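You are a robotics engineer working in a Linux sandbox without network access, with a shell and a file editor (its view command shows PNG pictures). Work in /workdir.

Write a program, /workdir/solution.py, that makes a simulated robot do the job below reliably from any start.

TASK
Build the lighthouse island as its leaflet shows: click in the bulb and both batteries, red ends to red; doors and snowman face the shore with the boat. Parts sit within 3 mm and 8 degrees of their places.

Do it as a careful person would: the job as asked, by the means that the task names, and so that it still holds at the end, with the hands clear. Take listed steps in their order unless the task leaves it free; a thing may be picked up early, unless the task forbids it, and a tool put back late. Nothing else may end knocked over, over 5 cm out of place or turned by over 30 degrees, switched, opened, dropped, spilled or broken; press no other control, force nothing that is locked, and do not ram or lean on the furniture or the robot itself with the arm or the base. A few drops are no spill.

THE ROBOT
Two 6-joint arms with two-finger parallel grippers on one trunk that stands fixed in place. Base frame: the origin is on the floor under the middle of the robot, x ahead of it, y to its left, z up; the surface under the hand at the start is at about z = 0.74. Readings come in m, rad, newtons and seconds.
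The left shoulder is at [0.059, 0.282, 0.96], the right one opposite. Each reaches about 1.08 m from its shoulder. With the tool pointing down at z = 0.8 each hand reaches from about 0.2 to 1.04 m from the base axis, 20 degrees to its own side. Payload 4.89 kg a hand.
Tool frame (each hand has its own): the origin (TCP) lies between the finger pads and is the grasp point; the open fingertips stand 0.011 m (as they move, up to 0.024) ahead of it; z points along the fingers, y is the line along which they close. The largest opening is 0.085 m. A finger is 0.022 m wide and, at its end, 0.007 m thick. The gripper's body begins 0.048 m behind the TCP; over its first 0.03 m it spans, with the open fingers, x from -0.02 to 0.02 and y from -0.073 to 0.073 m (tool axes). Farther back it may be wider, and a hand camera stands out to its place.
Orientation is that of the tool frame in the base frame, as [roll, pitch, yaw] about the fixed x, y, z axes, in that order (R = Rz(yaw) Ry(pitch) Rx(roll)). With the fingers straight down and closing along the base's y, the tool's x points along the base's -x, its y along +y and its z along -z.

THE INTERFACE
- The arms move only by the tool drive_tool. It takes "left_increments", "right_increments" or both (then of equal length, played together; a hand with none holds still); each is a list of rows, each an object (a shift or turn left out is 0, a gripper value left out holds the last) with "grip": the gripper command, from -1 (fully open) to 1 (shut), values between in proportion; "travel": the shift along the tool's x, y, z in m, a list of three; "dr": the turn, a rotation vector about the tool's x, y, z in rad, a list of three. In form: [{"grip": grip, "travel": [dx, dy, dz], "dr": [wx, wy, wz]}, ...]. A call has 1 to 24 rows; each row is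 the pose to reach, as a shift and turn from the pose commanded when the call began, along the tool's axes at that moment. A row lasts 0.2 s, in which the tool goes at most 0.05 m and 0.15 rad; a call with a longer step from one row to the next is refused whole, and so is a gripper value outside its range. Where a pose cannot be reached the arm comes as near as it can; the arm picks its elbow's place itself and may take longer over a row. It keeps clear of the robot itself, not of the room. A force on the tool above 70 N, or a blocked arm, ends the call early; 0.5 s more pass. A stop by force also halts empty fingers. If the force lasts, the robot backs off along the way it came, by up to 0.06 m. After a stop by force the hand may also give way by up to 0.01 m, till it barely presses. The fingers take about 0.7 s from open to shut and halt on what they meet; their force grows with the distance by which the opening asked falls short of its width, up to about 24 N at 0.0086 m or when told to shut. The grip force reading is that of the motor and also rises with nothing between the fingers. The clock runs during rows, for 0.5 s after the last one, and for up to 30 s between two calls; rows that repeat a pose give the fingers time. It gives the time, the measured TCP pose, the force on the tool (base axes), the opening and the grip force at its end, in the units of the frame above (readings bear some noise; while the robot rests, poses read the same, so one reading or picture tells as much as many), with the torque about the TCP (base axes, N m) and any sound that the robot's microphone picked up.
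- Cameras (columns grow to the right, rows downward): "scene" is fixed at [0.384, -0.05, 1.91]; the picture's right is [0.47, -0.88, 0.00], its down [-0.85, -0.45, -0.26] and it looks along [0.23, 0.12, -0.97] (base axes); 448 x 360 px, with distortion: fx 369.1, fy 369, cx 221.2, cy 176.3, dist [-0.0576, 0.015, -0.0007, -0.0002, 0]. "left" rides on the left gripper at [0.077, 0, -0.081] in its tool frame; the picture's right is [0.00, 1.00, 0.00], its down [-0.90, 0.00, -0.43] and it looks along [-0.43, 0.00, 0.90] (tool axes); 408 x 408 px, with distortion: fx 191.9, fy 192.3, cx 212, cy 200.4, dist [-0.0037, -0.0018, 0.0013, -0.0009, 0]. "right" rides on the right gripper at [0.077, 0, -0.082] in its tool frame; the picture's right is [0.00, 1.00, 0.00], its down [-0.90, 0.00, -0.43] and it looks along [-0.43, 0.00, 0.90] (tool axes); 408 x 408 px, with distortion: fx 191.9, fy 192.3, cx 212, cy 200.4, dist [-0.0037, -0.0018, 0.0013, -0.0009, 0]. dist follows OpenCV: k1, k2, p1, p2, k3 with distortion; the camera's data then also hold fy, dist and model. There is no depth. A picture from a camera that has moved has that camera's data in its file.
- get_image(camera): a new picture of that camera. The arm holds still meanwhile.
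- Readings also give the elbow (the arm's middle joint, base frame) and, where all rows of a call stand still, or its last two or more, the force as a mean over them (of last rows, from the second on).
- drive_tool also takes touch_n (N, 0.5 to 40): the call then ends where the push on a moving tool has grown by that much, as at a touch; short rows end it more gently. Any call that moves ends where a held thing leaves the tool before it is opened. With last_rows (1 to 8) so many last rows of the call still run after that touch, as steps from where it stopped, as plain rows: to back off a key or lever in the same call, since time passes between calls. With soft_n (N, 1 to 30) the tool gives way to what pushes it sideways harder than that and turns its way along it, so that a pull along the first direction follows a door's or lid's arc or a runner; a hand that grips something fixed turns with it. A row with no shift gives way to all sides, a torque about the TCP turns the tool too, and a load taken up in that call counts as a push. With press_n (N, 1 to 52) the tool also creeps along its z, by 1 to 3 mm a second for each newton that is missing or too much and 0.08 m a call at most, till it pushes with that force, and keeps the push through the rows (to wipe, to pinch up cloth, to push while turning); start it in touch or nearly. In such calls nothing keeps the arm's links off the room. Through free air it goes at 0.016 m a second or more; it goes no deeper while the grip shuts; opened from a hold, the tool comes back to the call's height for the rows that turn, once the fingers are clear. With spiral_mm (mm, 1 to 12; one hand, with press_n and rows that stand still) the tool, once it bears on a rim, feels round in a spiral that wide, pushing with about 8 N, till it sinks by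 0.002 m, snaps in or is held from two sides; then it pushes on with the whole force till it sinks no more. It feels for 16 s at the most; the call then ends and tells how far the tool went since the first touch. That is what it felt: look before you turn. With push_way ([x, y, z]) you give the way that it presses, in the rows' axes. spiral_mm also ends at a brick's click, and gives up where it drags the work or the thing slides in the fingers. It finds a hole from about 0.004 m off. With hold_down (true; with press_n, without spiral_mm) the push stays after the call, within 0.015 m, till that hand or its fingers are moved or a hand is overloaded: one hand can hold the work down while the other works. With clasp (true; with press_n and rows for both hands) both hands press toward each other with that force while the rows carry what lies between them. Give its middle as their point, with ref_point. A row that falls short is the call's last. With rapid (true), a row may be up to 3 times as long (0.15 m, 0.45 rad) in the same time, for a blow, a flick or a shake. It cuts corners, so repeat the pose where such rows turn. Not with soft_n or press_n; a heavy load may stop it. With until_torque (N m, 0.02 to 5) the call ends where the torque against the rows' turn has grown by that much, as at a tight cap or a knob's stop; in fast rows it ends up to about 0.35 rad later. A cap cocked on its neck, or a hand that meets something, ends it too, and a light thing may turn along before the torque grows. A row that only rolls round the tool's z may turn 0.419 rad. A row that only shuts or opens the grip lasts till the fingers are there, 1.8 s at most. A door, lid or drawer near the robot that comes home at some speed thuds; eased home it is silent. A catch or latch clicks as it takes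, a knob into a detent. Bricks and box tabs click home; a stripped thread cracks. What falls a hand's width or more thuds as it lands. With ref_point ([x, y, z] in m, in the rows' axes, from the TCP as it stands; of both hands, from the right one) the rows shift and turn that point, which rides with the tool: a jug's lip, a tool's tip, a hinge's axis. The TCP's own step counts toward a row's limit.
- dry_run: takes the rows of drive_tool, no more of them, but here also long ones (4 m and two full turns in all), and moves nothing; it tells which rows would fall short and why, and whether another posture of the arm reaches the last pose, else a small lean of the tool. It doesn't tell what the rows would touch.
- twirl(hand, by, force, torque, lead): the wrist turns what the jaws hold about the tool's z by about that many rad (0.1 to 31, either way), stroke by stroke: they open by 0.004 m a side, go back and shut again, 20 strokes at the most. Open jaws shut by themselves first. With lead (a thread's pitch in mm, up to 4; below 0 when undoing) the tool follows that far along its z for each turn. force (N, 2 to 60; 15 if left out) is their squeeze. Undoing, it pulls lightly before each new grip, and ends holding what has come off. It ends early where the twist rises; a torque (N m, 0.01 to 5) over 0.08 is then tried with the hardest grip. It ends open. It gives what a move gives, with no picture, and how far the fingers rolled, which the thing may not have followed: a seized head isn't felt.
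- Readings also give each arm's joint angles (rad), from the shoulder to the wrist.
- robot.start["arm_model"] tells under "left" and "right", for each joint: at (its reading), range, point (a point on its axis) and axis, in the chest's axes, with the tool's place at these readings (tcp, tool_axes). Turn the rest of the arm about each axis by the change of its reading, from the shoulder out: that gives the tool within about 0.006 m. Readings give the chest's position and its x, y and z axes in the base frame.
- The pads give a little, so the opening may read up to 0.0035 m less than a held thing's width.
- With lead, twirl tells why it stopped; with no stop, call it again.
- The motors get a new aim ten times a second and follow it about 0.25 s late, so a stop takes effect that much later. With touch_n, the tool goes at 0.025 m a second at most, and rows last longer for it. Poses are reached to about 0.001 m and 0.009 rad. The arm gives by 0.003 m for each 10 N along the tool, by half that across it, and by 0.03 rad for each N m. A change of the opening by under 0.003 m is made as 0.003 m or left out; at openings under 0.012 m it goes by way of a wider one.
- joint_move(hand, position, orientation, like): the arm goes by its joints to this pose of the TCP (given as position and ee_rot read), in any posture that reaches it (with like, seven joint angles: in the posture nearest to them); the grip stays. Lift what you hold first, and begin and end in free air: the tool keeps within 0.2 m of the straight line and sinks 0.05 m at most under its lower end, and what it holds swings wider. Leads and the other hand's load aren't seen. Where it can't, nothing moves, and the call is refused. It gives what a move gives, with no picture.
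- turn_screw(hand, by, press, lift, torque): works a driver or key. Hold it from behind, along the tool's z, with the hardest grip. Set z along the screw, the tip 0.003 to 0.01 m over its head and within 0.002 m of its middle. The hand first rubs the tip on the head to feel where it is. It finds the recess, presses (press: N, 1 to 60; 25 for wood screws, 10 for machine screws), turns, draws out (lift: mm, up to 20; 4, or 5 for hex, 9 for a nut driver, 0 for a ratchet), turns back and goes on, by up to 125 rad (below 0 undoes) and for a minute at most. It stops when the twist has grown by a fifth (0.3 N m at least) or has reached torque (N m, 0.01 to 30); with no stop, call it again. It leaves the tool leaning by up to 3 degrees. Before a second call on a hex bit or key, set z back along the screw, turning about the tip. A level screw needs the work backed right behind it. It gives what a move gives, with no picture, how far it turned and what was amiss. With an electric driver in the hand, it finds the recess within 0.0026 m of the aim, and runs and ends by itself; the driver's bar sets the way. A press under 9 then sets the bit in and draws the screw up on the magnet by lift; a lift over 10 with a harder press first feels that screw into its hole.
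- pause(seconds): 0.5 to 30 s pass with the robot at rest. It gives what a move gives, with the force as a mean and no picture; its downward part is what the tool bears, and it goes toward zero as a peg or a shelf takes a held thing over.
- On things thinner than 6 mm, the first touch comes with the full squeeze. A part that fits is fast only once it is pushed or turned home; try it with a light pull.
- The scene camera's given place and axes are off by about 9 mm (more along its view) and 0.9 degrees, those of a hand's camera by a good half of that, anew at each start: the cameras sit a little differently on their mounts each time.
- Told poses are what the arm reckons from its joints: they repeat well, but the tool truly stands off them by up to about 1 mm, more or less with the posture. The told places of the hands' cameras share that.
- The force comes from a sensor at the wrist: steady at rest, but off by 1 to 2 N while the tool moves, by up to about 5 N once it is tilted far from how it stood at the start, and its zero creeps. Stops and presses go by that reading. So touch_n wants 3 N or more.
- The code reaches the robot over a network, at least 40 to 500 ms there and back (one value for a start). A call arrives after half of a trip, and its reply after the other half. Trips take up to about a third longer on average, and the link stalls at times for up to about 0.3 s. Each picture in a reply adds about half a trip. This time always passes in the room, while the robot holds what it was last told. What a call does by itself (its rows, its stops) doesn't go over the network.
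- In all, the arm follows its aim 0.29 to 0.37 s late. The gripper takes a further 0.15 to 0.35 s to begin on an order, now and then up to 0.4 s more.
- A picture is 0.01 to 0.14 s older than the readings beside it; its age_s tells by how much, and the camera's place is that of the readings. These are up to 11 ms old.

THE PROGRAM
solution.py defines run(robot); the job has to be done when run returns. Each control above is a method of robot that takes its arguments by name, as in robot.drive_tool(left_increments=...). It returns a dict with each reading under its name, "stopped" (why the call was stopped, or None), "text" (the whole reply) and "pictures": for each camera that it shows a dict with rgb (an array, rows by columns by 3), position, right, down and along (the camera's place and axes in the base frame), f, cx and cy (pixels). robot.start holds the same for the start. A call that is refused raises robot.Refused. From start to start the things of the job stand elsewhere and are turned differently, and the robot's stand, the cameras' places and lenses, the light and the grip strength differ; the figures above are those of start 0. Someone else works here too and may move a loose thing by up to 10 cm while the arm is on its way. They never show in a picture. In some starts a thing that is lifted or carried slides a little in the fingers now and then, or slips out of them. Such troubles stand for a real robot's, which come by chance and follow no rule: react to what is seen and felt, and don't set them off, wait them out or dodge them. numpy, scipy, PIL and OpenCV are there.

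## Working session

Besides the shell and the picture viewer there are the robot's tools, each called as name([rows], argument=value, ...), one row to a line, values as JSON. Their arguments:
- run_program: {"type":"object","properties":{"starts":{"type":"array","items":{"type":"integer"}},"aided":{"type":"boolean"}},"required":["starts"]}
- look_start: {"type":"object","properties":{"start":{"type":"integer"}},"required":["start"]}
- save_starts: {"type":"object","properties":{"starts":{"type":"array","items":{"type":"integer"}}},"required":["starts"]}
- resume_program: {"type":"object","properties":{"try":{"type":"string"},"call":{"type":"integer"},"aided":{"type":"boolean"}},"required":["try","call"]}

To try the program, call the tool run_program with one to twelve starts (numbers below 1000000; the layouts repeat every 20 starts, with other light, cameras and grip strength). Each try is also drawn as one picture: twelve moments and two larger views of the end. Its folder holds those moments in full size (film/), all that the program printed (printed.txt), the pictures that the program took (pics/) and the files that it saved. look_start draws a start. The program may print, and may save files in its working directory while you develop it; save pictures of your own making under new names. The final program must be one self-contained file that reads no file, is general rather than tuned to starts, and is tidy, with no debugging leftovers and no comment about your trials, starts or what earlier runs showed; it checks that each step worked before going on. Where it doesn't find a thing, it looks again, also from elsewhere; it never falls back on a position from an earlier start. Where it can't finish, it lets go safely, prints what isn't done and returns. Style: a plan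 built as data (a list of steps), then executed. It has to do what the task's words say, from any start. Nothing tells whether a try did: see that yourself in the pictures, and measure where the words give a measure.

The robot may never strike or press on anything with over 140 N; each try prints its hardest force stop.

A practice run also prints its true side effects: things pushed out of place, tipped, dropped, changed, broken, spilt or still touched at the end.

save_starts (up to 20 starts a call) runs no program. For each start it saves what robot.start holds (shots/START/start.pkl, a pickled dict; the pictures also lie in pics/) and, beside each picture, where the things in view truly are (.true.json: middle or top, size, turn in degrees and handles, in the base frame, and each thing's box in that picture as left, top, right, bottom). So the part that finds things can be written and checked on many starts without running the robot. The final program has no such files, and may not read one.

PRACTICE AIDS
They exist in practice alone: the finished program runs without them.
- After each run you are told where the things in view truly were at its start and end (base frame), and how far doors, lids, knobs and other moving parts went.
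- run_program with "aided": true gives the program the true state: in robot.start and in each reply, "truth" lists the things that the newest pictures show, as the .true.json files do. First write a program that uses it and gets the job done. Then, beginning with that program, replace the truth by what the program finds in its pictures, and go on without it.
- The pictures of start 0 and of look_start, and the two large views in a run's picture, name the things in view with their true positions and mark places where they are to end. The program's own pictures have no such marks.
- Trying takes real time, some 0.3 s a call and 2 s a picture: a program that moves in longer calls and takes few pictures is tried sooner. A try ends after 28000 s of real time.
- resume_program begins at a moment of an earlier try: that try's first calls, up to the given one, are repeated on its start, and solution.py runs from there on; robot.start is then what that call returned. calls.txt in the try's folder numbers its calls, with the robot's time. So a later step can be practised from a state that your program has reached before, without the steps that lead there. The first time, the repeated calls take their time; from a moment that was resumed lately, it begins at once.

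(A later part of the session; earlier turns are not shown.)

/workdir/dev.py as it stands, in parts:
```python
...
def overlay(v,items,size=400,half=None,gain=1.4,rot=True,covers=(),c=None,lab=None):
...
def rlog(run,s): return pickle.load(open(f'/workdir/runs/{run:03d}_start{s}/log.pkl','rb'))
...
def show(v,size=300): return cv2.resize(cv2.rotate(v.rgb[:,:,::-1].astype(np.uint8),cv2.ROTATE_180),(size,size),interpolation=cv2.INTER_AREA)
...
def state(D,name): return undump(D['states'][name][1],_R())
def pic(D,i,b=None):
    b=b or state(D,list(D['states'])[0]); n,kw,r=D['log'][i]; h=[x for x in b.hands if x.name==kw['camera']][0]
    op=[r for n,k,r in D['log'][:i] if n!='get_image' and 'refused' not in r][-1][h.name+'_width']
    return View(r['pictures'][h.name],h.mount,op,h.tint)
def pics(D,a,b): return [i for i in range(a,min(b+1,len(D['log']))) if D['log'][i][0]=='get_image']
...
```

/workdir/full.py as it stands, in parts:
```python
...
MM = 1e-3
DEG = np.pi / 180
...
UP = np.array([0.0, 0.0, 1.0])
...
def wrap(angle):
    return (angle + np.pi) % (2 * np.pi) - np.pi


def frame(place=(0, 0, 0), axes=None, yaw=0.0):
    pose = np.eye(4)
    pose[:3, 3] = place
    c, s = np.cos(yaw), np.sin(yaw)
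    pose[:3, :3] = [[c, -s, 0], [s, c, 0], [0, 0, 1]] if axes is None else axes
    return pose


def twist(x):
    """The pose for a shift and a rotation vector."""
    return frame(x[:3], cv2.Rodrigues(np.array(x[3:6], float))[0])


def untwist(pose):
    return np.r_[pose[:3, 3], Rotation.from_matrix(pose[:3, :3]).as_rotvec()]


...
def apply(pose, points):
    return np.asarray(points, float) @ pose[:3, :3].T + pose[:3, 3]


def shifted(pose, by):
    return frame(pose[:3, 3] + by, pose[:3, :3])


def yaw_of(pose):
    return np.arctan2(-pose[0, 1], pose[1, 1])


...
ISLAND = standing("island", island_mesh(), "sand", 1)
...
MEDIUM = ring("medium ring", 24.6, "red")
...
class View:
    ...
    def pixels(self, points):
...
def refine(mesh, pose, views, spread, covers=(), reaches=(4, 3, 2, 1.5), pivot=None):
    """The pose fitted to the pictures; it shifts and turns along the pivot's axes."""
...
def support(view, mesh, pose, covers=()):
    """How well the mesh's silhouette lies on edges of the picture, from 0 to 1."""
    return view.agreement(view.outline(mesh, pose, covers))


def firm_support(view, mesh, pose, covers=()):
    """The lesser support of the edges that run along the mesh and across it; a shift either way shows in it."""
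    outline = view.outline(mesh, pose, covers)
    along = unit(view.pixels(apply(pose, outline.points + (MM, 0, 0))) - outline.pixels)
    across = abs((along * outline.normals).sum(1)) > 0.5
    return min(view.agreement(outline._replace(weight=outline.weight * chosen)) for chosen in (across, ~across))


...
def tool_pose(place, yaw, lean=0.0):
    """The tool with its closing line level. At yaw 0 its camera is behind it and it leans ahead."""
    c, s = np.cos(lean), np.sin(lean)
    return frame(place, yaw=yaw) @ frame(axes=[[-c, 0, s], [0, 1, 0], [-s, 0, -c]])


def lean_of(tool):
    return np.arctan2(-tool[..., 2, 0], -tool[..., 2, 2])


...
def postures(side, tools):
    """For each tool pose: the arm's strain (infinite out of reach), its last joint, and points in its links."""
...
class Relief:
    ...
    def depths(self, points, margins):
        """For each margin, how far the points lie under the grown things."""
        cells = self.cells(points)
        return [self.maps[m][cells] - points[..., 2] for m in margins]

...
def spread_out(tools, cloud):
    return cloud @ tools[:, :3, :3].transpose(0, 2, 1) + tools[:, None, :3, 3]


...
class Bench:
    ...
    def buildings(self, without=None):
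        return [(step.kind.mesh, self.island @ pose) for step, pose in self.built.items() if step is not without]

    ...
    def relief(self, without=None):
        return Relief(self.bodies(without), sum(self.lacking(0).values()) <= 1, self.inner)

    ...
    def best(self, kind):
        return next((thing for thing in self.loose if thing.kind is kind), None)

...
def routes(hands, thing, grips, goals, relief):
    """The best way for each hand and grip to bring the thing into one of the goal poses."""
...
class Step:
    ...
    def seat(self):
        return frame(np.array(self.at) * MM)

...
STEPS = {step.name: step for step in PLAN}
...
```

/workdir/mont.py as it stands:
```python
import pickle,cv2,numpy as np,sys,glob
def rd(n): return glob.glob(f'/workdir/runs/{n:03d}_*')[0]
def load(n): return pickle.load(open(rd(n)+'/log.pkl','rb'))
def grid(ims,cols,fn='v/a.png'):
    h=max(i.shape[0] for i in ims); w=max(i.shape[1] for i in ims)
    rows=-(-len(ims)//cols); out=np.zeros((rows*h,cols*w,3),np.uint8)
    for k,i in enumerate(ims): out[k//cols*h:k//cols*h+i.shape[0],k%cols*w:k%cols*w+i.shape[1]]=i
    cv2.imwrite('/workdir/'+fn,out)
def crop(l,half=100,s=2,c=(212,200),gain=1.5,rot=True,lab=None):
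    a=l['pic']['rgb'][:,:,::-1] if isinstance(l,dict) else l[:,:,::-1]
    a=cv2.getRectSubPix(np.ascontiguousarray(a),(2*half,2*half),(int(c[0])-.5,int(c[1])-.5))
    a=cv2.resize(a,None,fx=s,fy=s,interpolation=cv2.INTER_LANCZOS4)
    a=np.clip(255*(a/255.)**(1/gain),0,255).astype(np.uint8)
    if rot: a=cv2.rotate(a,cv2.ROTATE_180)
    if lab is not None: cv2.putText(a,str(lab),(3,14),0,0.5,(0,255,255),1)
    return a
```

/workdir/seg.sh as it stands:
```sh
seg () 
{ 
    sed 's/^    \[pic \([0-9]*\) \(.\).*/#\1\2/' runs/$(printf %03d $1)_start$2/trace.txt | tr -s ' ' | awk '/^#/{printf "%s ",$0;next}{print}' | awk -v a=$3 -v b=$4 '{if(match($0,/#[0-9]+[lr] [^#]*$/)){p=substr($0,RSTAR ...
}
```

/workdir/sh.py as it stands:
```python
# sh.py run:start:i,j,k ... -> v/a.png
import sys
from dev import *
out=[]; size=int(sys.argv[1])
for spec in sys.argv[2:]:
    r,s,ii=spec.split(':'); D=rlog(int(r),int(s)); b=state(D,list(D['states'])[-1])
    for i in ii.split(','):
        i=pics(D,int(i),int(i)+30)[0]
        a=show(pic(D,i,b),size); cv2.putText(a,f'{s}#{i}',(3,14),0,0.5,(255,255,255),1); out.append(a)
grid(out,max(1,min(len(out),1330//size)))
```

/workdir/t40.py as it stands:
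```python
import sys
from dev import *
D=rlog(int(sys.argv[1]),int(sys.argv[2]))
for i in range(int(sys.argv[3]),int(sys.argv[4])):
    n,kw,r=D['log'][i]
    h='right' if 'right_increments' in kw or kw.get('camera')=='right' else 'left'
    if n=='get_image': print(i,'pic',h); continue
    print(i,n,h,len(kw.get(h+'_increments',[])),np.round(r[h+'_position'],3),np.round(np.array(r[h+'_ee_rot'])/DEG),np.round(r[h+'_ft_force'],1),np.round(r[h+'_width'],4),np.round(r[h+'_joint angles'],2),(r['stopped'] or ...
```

View /workdir/v/a.png

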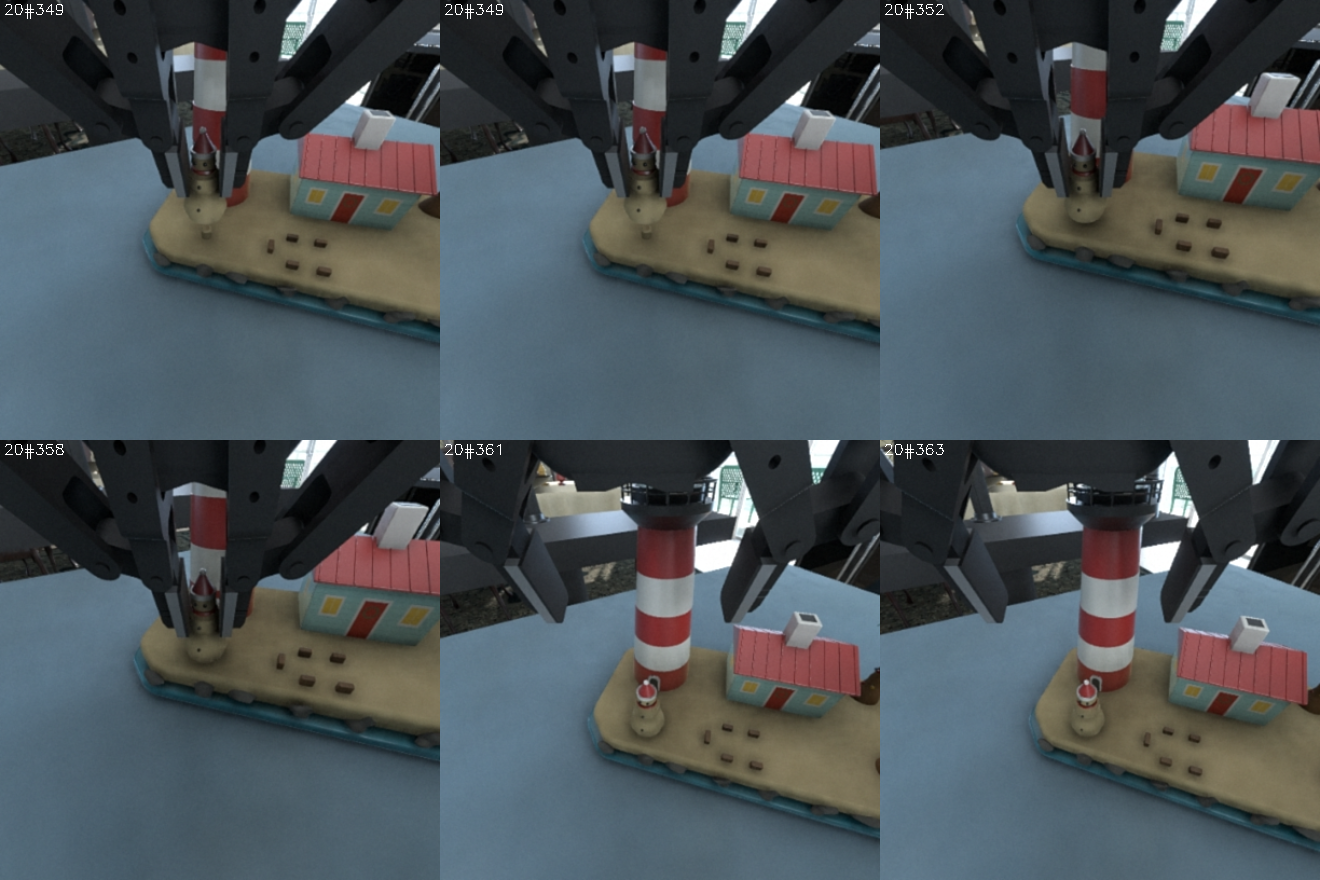

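```bash
cd /workdir && for f in runs/01[78]_*/trace.txt runs/021_*/trace.txt; do echo -n "${f:5:11} "; tr -s ' ' < $f | awk '/^== snowman/{on=1} /^== boat/{on=0} on&&/^island \[/{printf " I%s",substr($0,8)} on&&/^set snowman/{printf " | h%s L%s n%s%s",$4,$(NF-2),$(NF-1),$NF} on&&/^check snowman/{printf " C%s",substr($0,15); exit}' | tr -d '[]' | cut -c1-200; echo; done | grep -v '^$'
```

```text
017_start10  I0.51 0.07 -0.12 0.67 | h0.46 LTrue n019.84 I 0.81 -0.54 -0.07 0.54 C0.06 0.24 0.79 0.62
017_start12  I1.48 0.79 0.22 0.63 | h0.32 LTrue n010.03 I0.82 0.03 -0.01 0.45 C-0.14 0.45 -1.7  0.58
017_start13  I 1.85 -0.21 0.08 0.62 | h-0.11 LFalse n29.79 I-1.49 0.53 -0.15 0.49 C 0.16 -0.04 0.94 0.75
017_start14  I-0.49 -1.19 -0.05 0.74 | h6.95 LTrue n210.11 | h7.93 LTrue n210.11 | h0.16 LTrue n210.11 I-0.11 -0.11 -0.13 0.75 C 0.11 -0.69 0.34 0.76
017_start15  I 0.38 -0.46 -0.28 0.56 | h-0.64 LTrue n010.3 I-0.17 -0.25 0.03 0.73 C 0.34 -0.54 -0.34 0.73
017_start16  I-0.06 1.39 -0.23 0.69 | h-0.34 LTrue n19.96 I-0.19 -0.18 0.05 0.72 C 0.63 0.17 -40.07 0.83
017_start17  I0.56 0.27 0.04 0.72 | h0.38 LTrue n110.02 I-0.75 -1.05 -0.45 0.57 C 0.33 -0.41 -1.06 0.72
017_start18  I-1.44 -0.08 -0.14 0.61 | h0.05 LFalse n210.07 I1.6 1.75 0.5 0.61 C-0.11 0.04 -0.49 0.75
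017_start19  I 0.82 -0.77 -0.18 0.62 | h0.01 LFalse n19.98 I 0.28 -0.31 0.01 0.73 C 0.53 0.05 -2.52 0.78
017_start7/  I 1.23 -0.89 -0.1 0.79 | h0.26 LTrue n2-30.1 I-0.48 -0.04 -0.04 0.74 C 0.38 -0. -1.7  0.79
017_start8/  I1.38 0.55 -0.23 0.57 | h8.46 LTrue n29.74 | h6.39 LTrue n29.74 | h0.09 LFalse n29.74 I 0.15 -0.11 -0.03 0.7 C 0.07 -0.28 1.57 0.7
017_start9/  I1.71 0.32 0.02 0.49 | h-0.23 LTrue n119.94 I-0.23 -1.03 -0.4 0.58 C-0.52 0.13 -0.15 0.7
018_start20 
018_start21  I-0.47 -0.19 -0.15 0.55 | h0.13 L10.03 n0.0. I-0.03 -0.23 0.02 0.62 C0.1 0.21 0.  0.7
018_start22 
018_start23  I-0.12 0.2  -0.33 0.57 | h-0. L10.03 n0.0. I 1. -0.01 0.42 0.63 C 0.17 0.1 -0.  0.77
018_start24 
018_start25  I0.78 0.9  -0.14 0.62 | h0.33 L9.96 n0.0. I 0.4 -0.07 -0.09 0.75 C-0.34 0.07 0.  0.71
018_start26  I 0.04 -0.26 -0.19 0.71 | h0.31 L10.16 n0.0. I-0.11 -0.2  0.06 0.77 C0.07 0.07 0.  0.8
018_start31  I0.12 0.71 0.14 0.78 | h0.12 L10.01 n0.0. I-0.3 -0.39 0.16 0.69 C 0.29 0.1 -0.  0.77
018_start34 
018_start36  I0.23 2.05 0.25 0.58 | h0.33 L9.91 n0.0. I 0.72 -0.44 -0.67 0.75 C-0.2 -0.37 0.  0.79
021_start14  I-0.64 -2.24 -0.09 0.71 | h0.05 L20.11 n0.0. I0.04 0.78 -0.05 0.77 C 0.14 -0.25 0.  0.78
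021_start20  I-0.26 -1.19 -0.33 0.46 | h6.87 L19.94 n0.0. | h6.72 L-1.3 n0. | h0.75 L1.3 n0. I-0.01 0.29 0.41 0.47 C 0.02 3.44 -0.  0.72
021_start22  I-0.55 0.09 -0.17 0.74 | h0.03 L20.19 n0.0. I 0.01 -0.3  -0.03 0.55 C-0.47 -0.07 0.  0.77
021_start24  I0.38 0.4  0.38 0.37 | h-0.66 L20. n0.0. I 0.39 -1.67 -0.19 0.62 C-0.08 0.31 0.  0.74
021_start26 
021_start34  I-0.31 -1.38 -0.12 0.64 | h6.8 L20.07 n0.0. | h0.2 L-1.3 n0. I0.03 0.16 -0.06 0.68 C-0.12 -0.78 0.  0.73
```

```bash
cd /workdir && cat > t45.py <<'E'
import sys
from dev import *
D=rlog(21,20)
for k,v in D['states'].items():
    if v and k[0]!='@': b=state(D,k); print(k[:8],(b.bench.island[:2,3]/MM).round(1),round(yaw_of(b.bench.island)/DEG,2),end='; ')
print([untwist(h.mount)/MM for h in b.hands])
out=[]
b=state(D,'snowman'); I0=b.bench.island
for i in (349,361):
    v=pic(D,i,b); cov=b.bench.buildings()
    I=refine(ISLAND.mesh,I0,[v],(0.003,0.003,0,0,0,0.02),cov); print(i,(I[:2,3]/MM).round(1),yaw_of(I)/DEG,firm_support(v,ISLAND.mesh,I,cov))
    for dy in (-3,-2,-1,0,1,2,3,4):
        J=I@frame((0,dy*MM,0)); print(dy,round(firm_support(v,ISLAND.mesh,J,cov),2),round(support(v,ISLAND.mesh,J,cov),2),[round(support(v,s.kind.mesh,J@p),2) for s,p in b.bench.built.items() if s.name in('cottage','roof','widest ring','medium ring')])
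    out.append(overlay(v,[(ISLAND.mesh,I)]+[(s.kind.mesh,I@p) for s,p in b.bench.built.items() if s.name in('cottage','roof','widest ring')],660,half=110,c=np.array([150,190]),covers=cov))
grid(out,2)
E
python t45.py
```

```text
back bat [647.4  71.7] 45.09; front ba [648.4  71.6] 45.05; cottage [647.6  71.4] 45.16; roof [647.9  71.8] 45.22; widest r [647.9  71.8] 45.22; wide rin [647.3  72.3] 45.16; medium r [647.3  72.3] 45.16; narrow r [647.3  72.3] 45.16; narrowes [647.3  72.3] 45.16; gallery [647.3  72.3] 45.16; bulb [647.3  72.3] 45.16; pane [647.3  72.3] 45.16; dome [647.3  72.3] 45.16; back pal [647.3  72.3] 45.16; front pa [649.5  72.1] 45.18; back pal [648.6  70.9] 45.27; front pa [648.6  70.9] 45.27; snowman [648.6  70.9] 45.27; boat [648.7  70.2] 45.09; end [647.2  71.7] 45.35; [array([ 6.539,  4.768,  3.507,  9.287,  3.72 , -0.561]), array([-4.85 ,  1.019,  3.974, -0.941,  8.601, -4.245])]
349 [648.3  69.7] 44.94082209867092 0.4606483837464854
-3 0.31 0.33 [np.float64(0.37), np.float64(0.28), np.float64(0.32), np.float64(0.23)]
-2 0.29 0.32 [np.float64(0.41), np.float64(0.29), np.float64(0.29), np.float64(0.21)]
-1 0.45 0.46 [np.float64(0.35), np.float64(0.24), np.float64(0.28), np.float64(0.21)]
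0 0.46 0.48 [np.float64(0.32), np.float64(0.3), np.float64(0.31), np.float64(0.24)]
1 0.4 0.46 [np.float64(0.37), np.float64(0.42), np.float64(0.35), np.float64(0.24)]
2 0.39 0.49 [np.float64(0.47), np.float64(0.45), np.float64(0.39), np.float64(0.32)]
3 0.62 0.72 [np.float64(0.46), np.float64(0.42), np.float64(0.41), np.float64(0.36)]
4 0.28 0.37 [np.float64(0.39), np.float64(0.44), np.float64(0.31), np.float64(0.37)]
361 [648.5  70.2] 45.33620613228198 0.4722670306503391
-3 0.31 0.37 [np.float64(0.35), np.float64(0.32), np.float64(0.25), np.float64(0.19)]
-2 0.31 0.37 [np.float64(0.3), np.float64(0.43), np.float64(0.24), np.float64(0.18)]
-1 0.37 0.44 [np.float64(0.33), np.float64(0.46), np.float64(0.21), np.float64(0.2)]
0 0.47 0.52 [np.float64(0.28), np.float64(0.43), np.float64(0.2), np.float64(0.23)]
1 0.38 0.45 [np.float64(0.24), np.float64(0.4), np.float64(0.25), np.float64(0.21)]
2 0.3 0.42 [np.float64(0.35), np.float64(0.47), np.float64(0.3), np.float64(0.33)]
3 0.62 0.72 [np.float64(0.37), np.float64(0.55), np.float64(0.34), np.float64(0.45)]
4 0.41 0.49 [np.float64(0.29), np.float64(0.58), np.float64(0.29), np.float64(0.4)]
```

View /workdir/v/a.png

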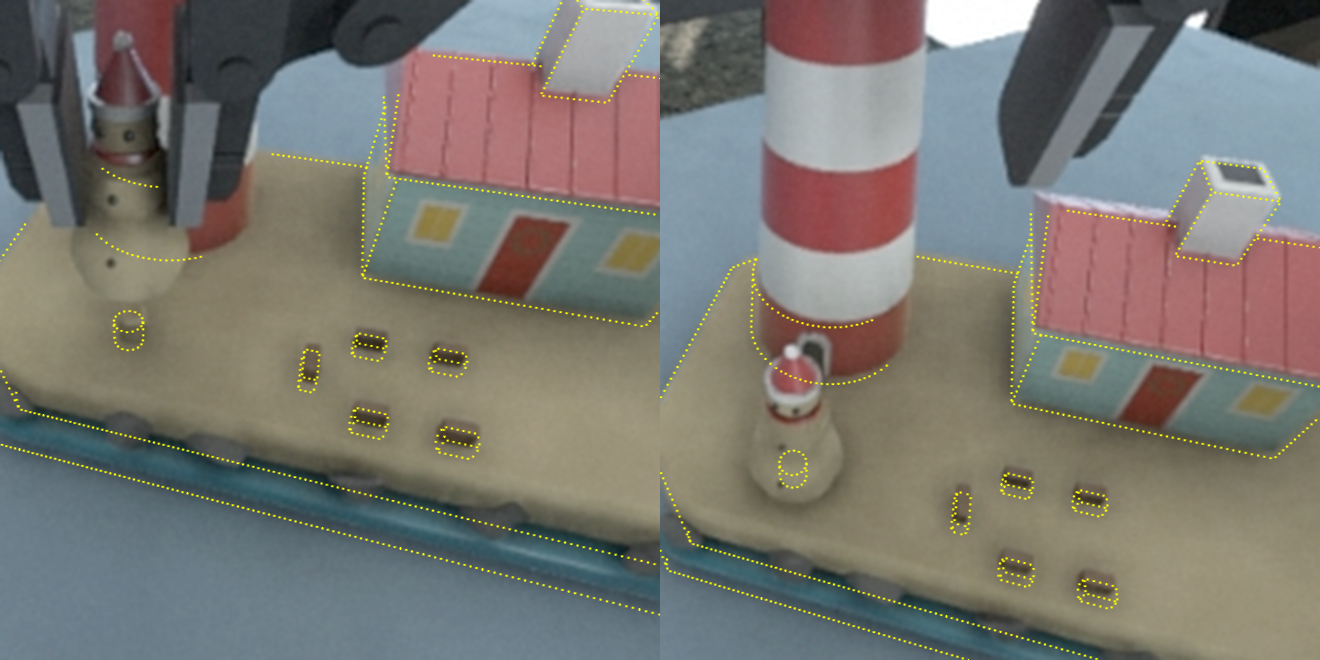

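```bash
cd /workdir && . ./seg.sh; seg 21 22 349 412 | cut -c1-130 | head -60; seg 21 22 412 470 | grep -v "^#[0-9]*[lr] #[0-9]*[lr] *$" | head -30;  python sh.py 440 21:22:358,361,364,367,375,405
```

```text
#349r island [ 0.01 -0.3 ] -0.03 0.55
check snowman [-0.47 -0.07 0. ] 0.77
front snowman 1.24 -0.13 1.
== boat 349
thing 0 [0.78 0.14 0.74] 0.47
route left 3.56 23.68 -0. 0. 14.
#352l refind boat 0.47 [-0.34 0.74] -0.18
others [(1, 0.15), (1, 0.15), (2, 0.15), (2, 0.15)]
gripped boat 25.5 [-0.24 -0.45 0.02] [ 1. -0.1 1.3]
#355l held [-0.35 0.73 0.16] 0.63
lag 0 [ -0.54 1.31 -14.83] [-0.77 0.18 -0.03]
lag 1 [ -0.36 1.62 -14.53] [-0.88 0.18 -0.03]
lag 2 [ 2.62 2.23 -0.43] [-0.71 0.35 -0.32]
#359l load 0.12
island [0.63 0.4 ] 0.53 0.58
lag 0 [-2.98 -2.07 11.98] [ 0.96 -0.85 0.39]
lag 1 [-2.47 -2.23 12.48] [ 1.08 -0.74 0.44]
lag 2 [ 0.48 -1.57 2.48] [ 0.5 0.18 -0.19]
#364l load 0.15
set boat 0 9.69 [ 0.1 -0.76] [-0.3 0.1 1.6] True False 0.06 [0. 0.]
#367l load 0.14
set boat 1 14. [-0.03 -0.16] [ 0.9 -0.3 1.5] True False 0.06 [0. 1.2]
#369l load 0.17
island [0.12 0.01] -0.02 0.54
#372l load 0.15
set boat 0 9.77 [-0.42 -0.07] [ 0.9 -0.4 1.9] True False 0.06 [ 0. -1.2]
#375l load 0.15
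set boat 1 9.84 [ 0.13 -0.13] [ 0.4 -0.8 1. ] True False 0.06 [1.3 0. ]
#378l load 0.15
set boat 2 9.64 [-0.2 -0.22] [-0.1 -0.6 1.2] True False 0.06 [-1.3 0. ]
#381l load 0.15
set boat 3 14.37 [ 0.51 -0.11] [ 0.3 -0.9 1.5] True False 0.06 [0. 2.3]
#383l load 0.16
island [-0.07 0.17] 0.02 0.57
#386l load 0.16
set boat 0 9.74 [ 0.26 -0.14] [ 1.1 -0.4 1.7] True False 0.06 [ 0. -2.3]
#389l load 0.15
set boat 1 13.97 [0.08 0.08] [ 0.7 -0.1 1.7] True False 0.06 [1.5 1.6]
#391l load 0.17
island [-0.02 0.01] -0.02 0.59
#394l load 0.13
set boat 0 9.8 [-0.02 0.24] [ 0.9 -0.2 1.9] True False 0.06 [-1.5 -1.6]
#397l load 0.13
set boat 1 9.82 [ 0.29 -0.28] [ 1.2 -0.1 1.3] True False 0.06 [ 1.5 -1.6]
#400l load 0.15
set boat 2 14.51 [-0.06 -0.29] [ 0.4 -0.4 1.7] True False 0.06 [-1.5 1.6]
PRINT boat: the boat does not go in
TROUBLE the boat does not go in
#402l bare 273 1.
load 0.13
put down boat [0.53 0.22] 8.73 0.11 [0.6 0.2 2. ]
#405l #409l #411l #413l #415l #417l #419l #421l #423l #425l #428r #430r #432r lag 0 [-0.65 -1.72 0.22] [0.02 0. 0.32]
lag 1 [-0.55 -1.72 0.02] [ 0.02 -0.11 0.21]
#436r #438r #440r #442r #444r #446r #448r #450r #452r #454r thing 3 [0.53 0.23 0.74] 0.4
route left 6.72 29.87 -60. 15. 14.
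#457l refind boat 0.2 [-0.05 6.72] 1.97
PRINT boat: the boat is not as it was seen
TROUBLE the boat is not as it was seen
```

View /workdir/v/a.png

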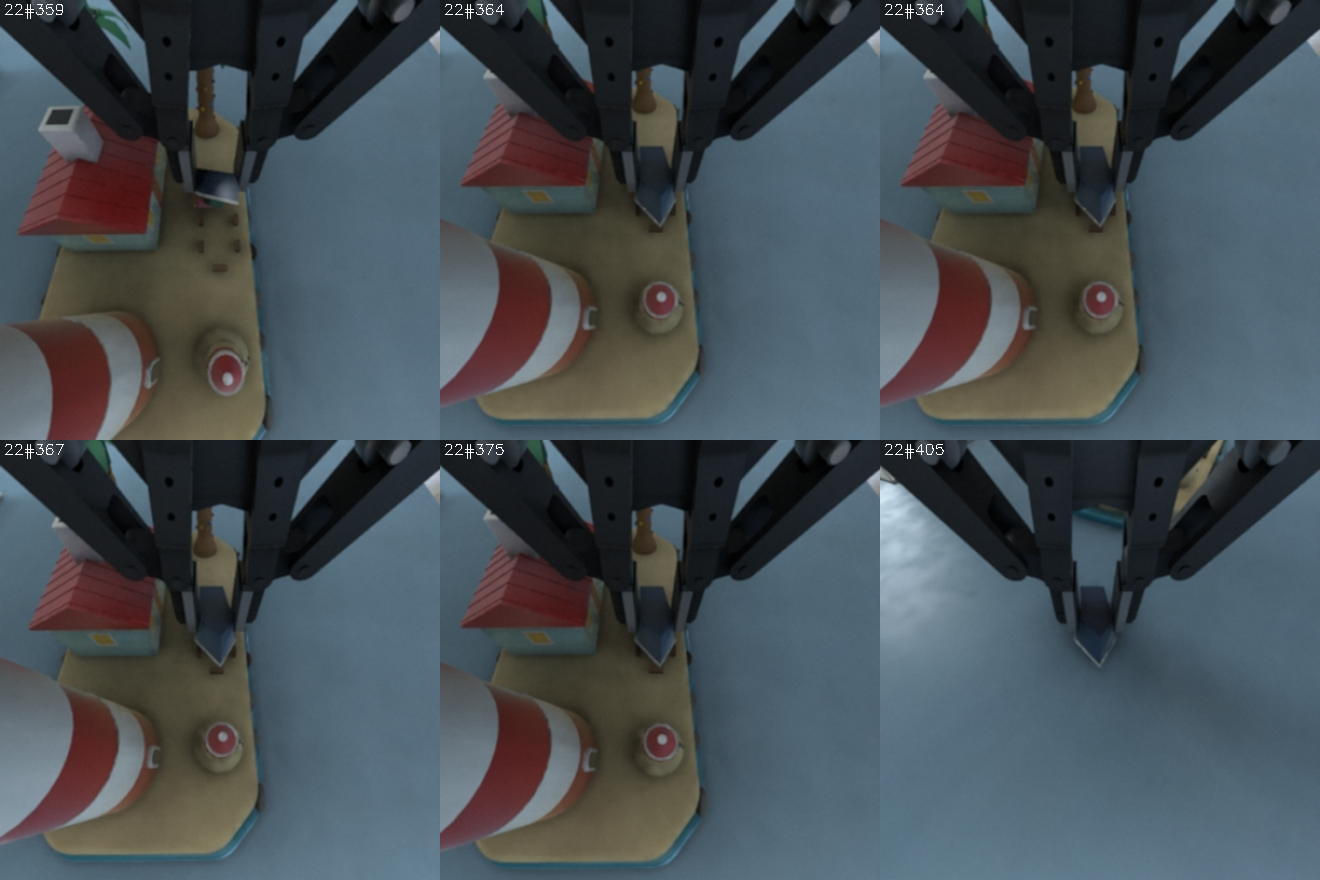

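```bash
cd /workdir && python t40.py 21 22 353 364; cat > t46.py <<'E'
import sys
from dev import *
D=rlog(21,22); b=state(D,'boat'); 
print(D['log'][356][2]['text'][-700:])
prev=D['log'][354][2]; T0=frame(prev['left_position'],Rotation.from_euler('xyz',prev['left_ee_rot']).as_matrix())
for r in D['log'][356][1]['left_increments']:
    T=T0@twist(np.r_[r['travel'],r['dr']]); print(T[:3,3],round(yaw_of(T)/DEG),postures(1,T[None])[0])
print(b.bench.island[:3,3],[ (s.name,(b.bench.island@p)[:3,3]) for s,p in b.bench.built.items() if s.name in('dome','snowman','roof','front palm crown')])
print(D['log'][356][2]['right_position'])
E
python t46.py;  python sh.py 440 21:22:352,355,359
```

```text
353 drive_tool left 3 [0.779 0.135 0.773] [ 180.    0. -157.] [ 1.1 -0.1  1. ] 0.0395 [0.2  0.9  0.   1.24 2.13 1.57 0.61] 
354 drive_tool left 1 [0.779 0.135 0.774] [ 180.    0. -157.] [ 1.  -0.1  1.3] 0.0255 [0.2  0.9  0.   1.24 2.13 1.57 0.61] 
355 pic left
356 drive_tool left 23 [ 0.542 -0.07   0.828] [179.  -0.  94.] [-2.5  4.8 32.4] 0.0227 [ 0.6   0.65  0.    1.56  2.22  1.58 -0.91] 
357 drive_tool left 1 [ 0.542 -0.069  0.827] [179.  -0.  94.] [-1.8  5.4 31.7] 0.0227 [ 0.6   0.65  0.    1.56  2.22  1.58 -0.91] 
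358 drive_tool left 3 [ 0.543 -0.066  0.813] [179.  -0.  94.] [ 2.6 13.1 34.4] 0.0263 [ 0.6   0.66  0.    1.57  2.24  1.59 -0.91] 
359 pic left
360 drive_tool left 4 [ 0.537 -0.043  0.807] [-179.    1.   94.] [ 4.1 -0.5  7.7] 0.0232 [ 0.56  0.63  0.    1.64  2.27  1.55 -0.95] 
361 drive_tool left 1 [ 0.537 -0.043  0.807] [-179.    1.   94.] [3.1 0.2 7.5] 0.0227 [ 0.56  0.63  0.    1.64  2.27  1.55 -0.95] 
362 drive_tool left 3 [ 0.538 -0.04   0.817] [-180.   -0.   94.] [ 0.3 -0.2 -0.2] 0.0227 [ 0.56  0.62  0.    1.64  2.25  1.57 -0.93] 
363 drive_tool left 21 [ 0.54  -0.041  0.807] [180.   0.  94.] [-0.3  0.1  1.6] 0.0224 [ 0.56  0.63  0.    1.64  2.28  1.57 -0.94] stopped in row 12 (left hand): the force on the tool changed
 1.634]
left_ft_force: [-2.5, 4.8, 32.4]
left_ft_torque: [0.33, 0.02, 0.03]
left_width: 0.0227
left_finger_force: 24.1
left_joint angles: [0.6, 0.646, 0.0, 1.559, 2.217, 1.583, -0.908]
left_elbow: [0.267, 0.27, 1.3001]
right_position: [0.3594, -0.5195, 1.0305]
right_ee_rot: [-3.14, 0.0, 3.138]
right_ft_force: [-0.2, 1.7, 0.6]
right_ft_torque: [-0.25, 0.01, -0.01]
right_width: 0.0851
right_finger_force: 0.0
right_joint angles: [-0.757, -0.492, 0.0, 2.222, 1.73, 1.573, -0.754]
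right_elbow: [-0.081, -0.277, 1.3351]
left joints allow a turn about the tool's z of: [2.094, -3.84]
chest position: [-0.0005, 0.0004, 0.9597]
chest axes: [[1.0, 0.0, 0.0006], [0.0, 1.0, -0.0002], [-0.0006, 0.0002, 1.0]]
[0.779 0.135 0.781] 23 [0.]
[0.779 0.135 0.796] 23 [0.]
[0.779 0.135 0.804] 23 [0.]
[0.776 0.121 0.803] 20 [0.]
[0.77  0.093 0.803] 12 [0.]
[0.764 0.067 0.803] 4 [0.]
[0.756 0.042 0.808] -4 [0.]
[0.748 0.022 0.829] -10 [0.]
[0.738 0.004 0.85 ] -17 [0.]
[ 0.726 -0.012  0.871] -24 [0.]
[ 0.712 -0.027  0.888] -31 [0.]
[ 0.693 -0.04   0.893] -39 [0.]
[ 0.674 -0.05   0.908] -46 [0.]
[ 0.651 -0.057  0.909] -54 [0.]
[ 0.626 -0.063  0.909] -62 [0.]
[ 0.6   -0.066  0.906] -70 [0.]
[ 0.576 -0.068  0.888] -77 [0.]
[ 0.554 -0.069  0.87 ] -83 [0.]
[ 0.541 -0.07   0.863] -86 [0.]
[ 0.541 -0.07   0.85 ] -86 [0.]
[ 0.541 -0.07   0.825] -86 [0.]
[ 0.541 -0.07   0.812] -86 [0.]
[ 0.541 -0.07   0.812] -86 [0.]
[ 0.586 -0.04   0.74 ] [('roof', array([ 0.615, -0.06 ,  0.795])), ('dome', array([0.599, 0.045, 0.935])), ('front palm crown', array([ 0.554, -0.142,  0.828])), ('snowman', array([0.534, 0.037, 0.764]))]
[0.3594, -0.5195, 1.0305]
```

View /workdir/v/a.png

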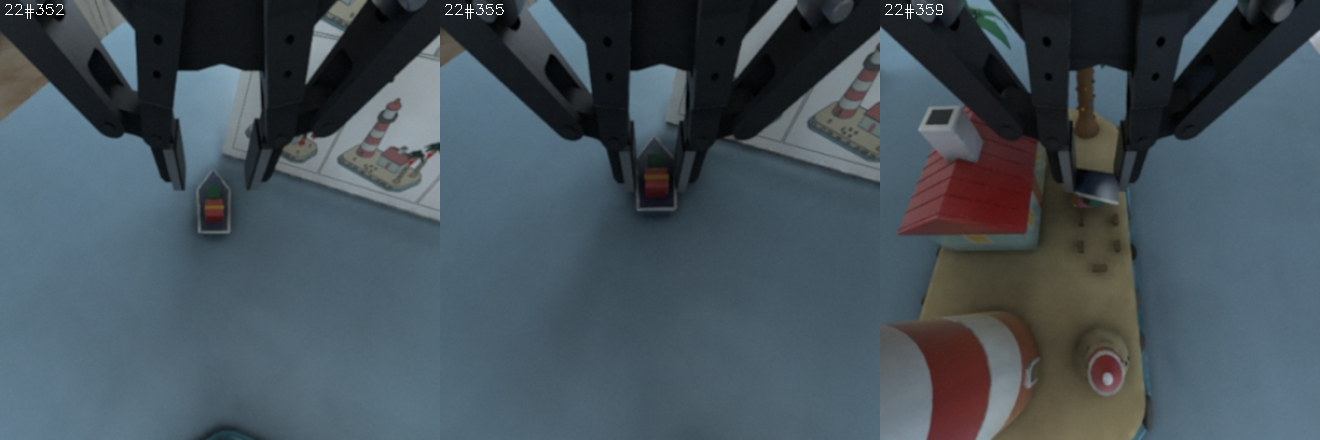

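```bash
cd /workdir && . ./seg.sh; seg 21 24 358 420 | cut -c1-130 | head -40; grep -c . runs/021_start24/trace.txt; grep "TROUBLE\|FAILED\|^==" runs/021_start24/trace.txt | tail -22 | cut -c1-100; cat > t47.py <<'E'
import sys
from dev import *
out=[]
for s,i,p in ((22,409,(0.52,0.234)),(22,454,(0.52,0.234)),(22,457,(0.52,0.234)),(24,364,None),(24,368,(0.664,-0.157)),(24,378,(0.664,-0.157))):
    D=rlog(21,s); b=state(D,'boat'); i=pics(D,i,i+9)[0]; v=pic(D,i,b)
    out.append(overlay(v,[],440,half=45,c=np.round(v.pixels(np.array([*p,0.75]))).astype(int),lab=f'{s}#{i}') if p else show(v,440))
grid(out,3)
E
python t47.py
```

```text
#358r island [ 0.39 -1.67] -0.19 0.62
check snowman [-0.08 0.31 0. ] 0.74
front snowman 1.1 2.6 1.
== boat 358
thing 0 [ 0.73 -0.34 0.74] 0.46
route right 3.58 -59.89 -0. 0. 14.
#361r refind boat 0.59 [-0.26 0.7 ] 1.55
gripped boat 25.6 [ 0.56 0.02 -0.26] [ 0.3 -1.2 0.4]
#364r held [-0.31 -0.49 -0.22] 0.76
PRINT boat: the boat slipped out of the fingers
TROUBLE the boat slipped out of the fingers
== roof 366
#368r #370r check roof [-0.07 -0.48 -0.19] 0.82
== dome 370
#372r check dome [ 0.29 -0.78 -0. ] 0.79
== back palm crown 372
#374r check back palm crown [-0.22 1.22 -0.17] 0.77
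== front palm crown 374
#376r check front palm crown [-0.77 0.81 -0.15] 0.78
== snowman 376
#378r island [ 0.23 -0.48] -0.45 0.69
check snowman [ 0.25 -0.22 0. ] 0.71
front snowman 0.99 2.58 1.
== boat 378
thing 2 [ 0.66 -0.16 0.74] 0.51
PRINT boat: the boat cannot be got at
TROUBLE the boat cannot be got at
== roof 378
#380r #382r check roof [-0.22 0.83 0.48] 0.84
== dome 382
#384r check dome [-0.01 -0.02 -0. ] 0.76
== back palm crown 384
#386r check back palm crown [-0.25 1.21 0.52] 0.79
== front palm crown 386
#388r check front palm crown [0.37 1.29 0.24] 0.79
== snowman 388
#390r island [-0.01 0.02] 0.01 0.74
check snowman [-0.05 0.11 -0. ] 0.72
front snowman 1.03 3.73 0.99
== boat 390
821
== roof 719
== dome 724
== back palm crown 726
== front palm crown 728
== snowman 730
== boat 732
TROUBLE the boat cannot be got at
== roof 738
== dome 742
== back palm crown 744
== front palm crown 746
== snowman 748
== boat 750
TROUBLE the boat cannot be got at
== roof 750
== dome 754
== back palm crown 756
== front palm crown 758
== snowman 760
== boat 762
TROUBLE the boat cannot be got at
== roof 807
```

View /workdir/v/a.png

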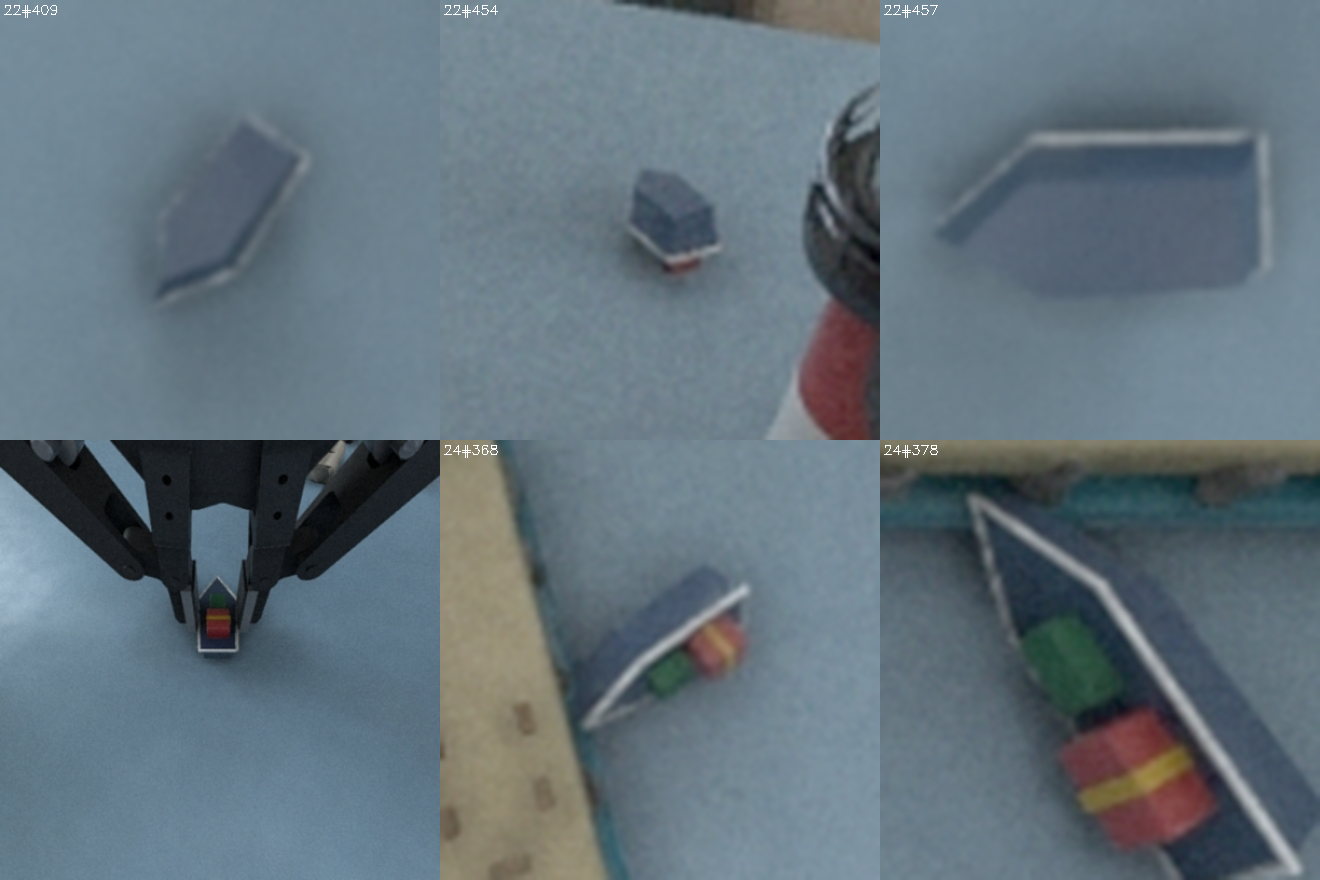

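```bash
cd /workdir && cat runs/018_*/trace.txt runs/021_*/trace.txt | tr -s ' ' | awk '/^gripped/{k=$2; if($2=="palm")k=$3; if($3=="ring")k="ring"} /^load/{a[k]=a[k]" "$2} END{for(k in a)print k,a[k]}' | while read k rest; do echo "$k $(echo $rest | tr ' ' '\n' | sort -n | head -24 | tr '\n' ' ') n=$(echo $rest | wc -w)"; done
cat > t48.py <<'E'
import sys
from dev import *
D=rlog(21,26); k=[k for k,v in D['states'].items() if v and k[0]=='@'][-1]; b=state(D,k); B=b.bench
th=B.best(MEDIUM); st=STEPS['medium ring']; print(B.leaflet[:2,3],yaw_of(B.leaflet)/DEG)
R=list(routes(b.hands,th,th.rest.finals,[B.island@st.seat@frame(yaw=t) for t in st.turns],B.relief(th)))
for r in R:
    g=th.spot@r.grasp; goal=shifted(g,0.047*UP); h=r.hand; relief=B.relief(); print(r.cost,goal[:3,3],h.aim[:3,3])
    for dz in (0,0.01,0.02,0.03,0.04,0.06): print(dz,postures(h.side,shifted(goal,dz*UP)[None])[0])
    cloud=np.r_[h.cloud(),h.cloud(0.062)]
    pts=apply(goal,cloud); print('need',relief.depths(pts,[14])[0].max()+0.012, relief.depths(postures(1,goal[None])[2],[56])[0].max()+0.065)
    share=np.linspace(0,1,21); start=h.aim; turn=wrap(yaw_of(goal)-yaw_of(start)); places=start[:3,3]+np.outer(share,(goal-start)[:3,3])
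    tools = np.array([tool_pose(place, yaw_of(start) + s * turn, (1 - s) * lean_of(start) + s * lean_of(goal)) for place, s in zip(places, share)])
    print(relief.depths(spread_out(tools,cloud),[14])[0].max(1)+0.012); print(postures(1,tools)[0]); print(lean_of(start)/DEG)
E
python t48.py
```

```text
crown 0.18 0.23 0.28 0.31 0.7 0.74 0.74 0.76 0.77 0.77 0.77 0.78 0.78 0.79 0.8 0.81 0.81 0.81 0.82 0.84 0.84 0.84 0.84 0.84  n=44
battery 0.5 0.51 0.52 0.54 0.55 0.56 0.61 0.62 0.63 0.64 0.64 0.65 0.65 0.66 0.66 0.66 0.67 0.68 0.68 0.68 0.68 0.68 0.69 0.7  n=67
snowman 0.42 0.44 0.46 0.46 0.48 0.5 0.53 0.55 0.58 0.62 0.64 0.65 0.65 0.65 0.66 0.67 0.68 0.68 0.68 0.69 0.69 0.69 0.69 0.7  n=54
cottage 0.32 0.69 0.73 0.74 0.75 0.75 0.75 0.77 0.77 0.77 0.77 0.77 0.78 0.79 0.79 0.8 0.8 0.81 0.81 0.83 0.84 0.84 0.84 0.86  n=32
trunk 0.52 0.64 0.75 0.79 0.79 0.8 0.8 0.8 0.81 0.82 0.82 0.84 0.84 0.84 0.84 0.85 0.85 0.85 0.85 0.85 0.85 0.86 0.86 0.86  n=44
bulb 0.39 0.48 0.74 0.76 0.78 0.78 0.79 0.8 0.8 0.8 0.81 0.81 0.82 0.85 0.85 0.86  n=16
ring 0.22 0.22 0.23 0.23 0.23 0.24 0.24 0.3 0.34 0.35 0.35 0.36 0.36 0.37 0.37 0.37 0.38 0.38 0.38 0.38 0.38 0.39 0.39 0.39  n=339
gallery 0.73 0.75 0.76 0.76 0.76 0.77 0.83 0.83 0.84 0.84 0.84 0.84 0.84 0.84 0.85 0.85 0.85 0.86 0.86 0.87 0.87 0.87 0.88 0.88  n=26
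boat 0.12 0.13 0.13 0.13 0.14 0.15 0.15 0.15 0.15 0.15 0.15 0.15 0.16 0.16 0.17 0.17 0.65 0.69 0.7 0.71 0.71 0.74 0.74 0.74  n=36
dome 0.71 0.74 0.75 0.76 0.76 0.76 0.77 0.78 0.78 0.79 0.79 0.8 0.81 0.82 0.83 0.84 0.85 0.85 0.86 0.86 0.86 0.87  n=22
roof 0.26 0.76 0.76 0.77 0.77 0.77 0.77 0.77 0.79 0.79 0.79 0.8 0.8 0.81 0.82 0.82 0.82 0.83 0.83 0.83 0.83 0.84 0.84 0.84  n=32
pane 0.24 0.27 0.47 0.48 0.48 0.49 0.49 0.49 0.5 0.51 0.51 0.51 0.51 0.53 0.53 0.54 0.58 0.6 0.62 0.64 0.72 0.72 0.72 0.73  n=69
[ 0.898 -0.074] -4.861051874585195
9.303606542543408 [1.059 0.189 0.814] [0.975 0.219 0.928]
0 [0.881]
0.01 [0.913]
0.02 [0.961]
0.03 [inf]
0.04 [inf]
0.06 [inf]
need 0.1703916378039353 -0.15217676405381425
[-0.123 -0.114 -0.1   -0.087 -0.077 -0.064 -0.053 -0.046 -0.032 -0.023 -0.009  0.002  0.045  0.053  0.069  0.106  0.116  0.127  0.144  0.156  0.17 ]
[0.214 0.19  0.172 0.157 0.147 0.14  0.136 0.136 0.139 0.146 0.156 0.172 0.193 0.22  0.256 0.302 0.363 0.442 0.546 0.686 0.881]
11.994937706371754
```

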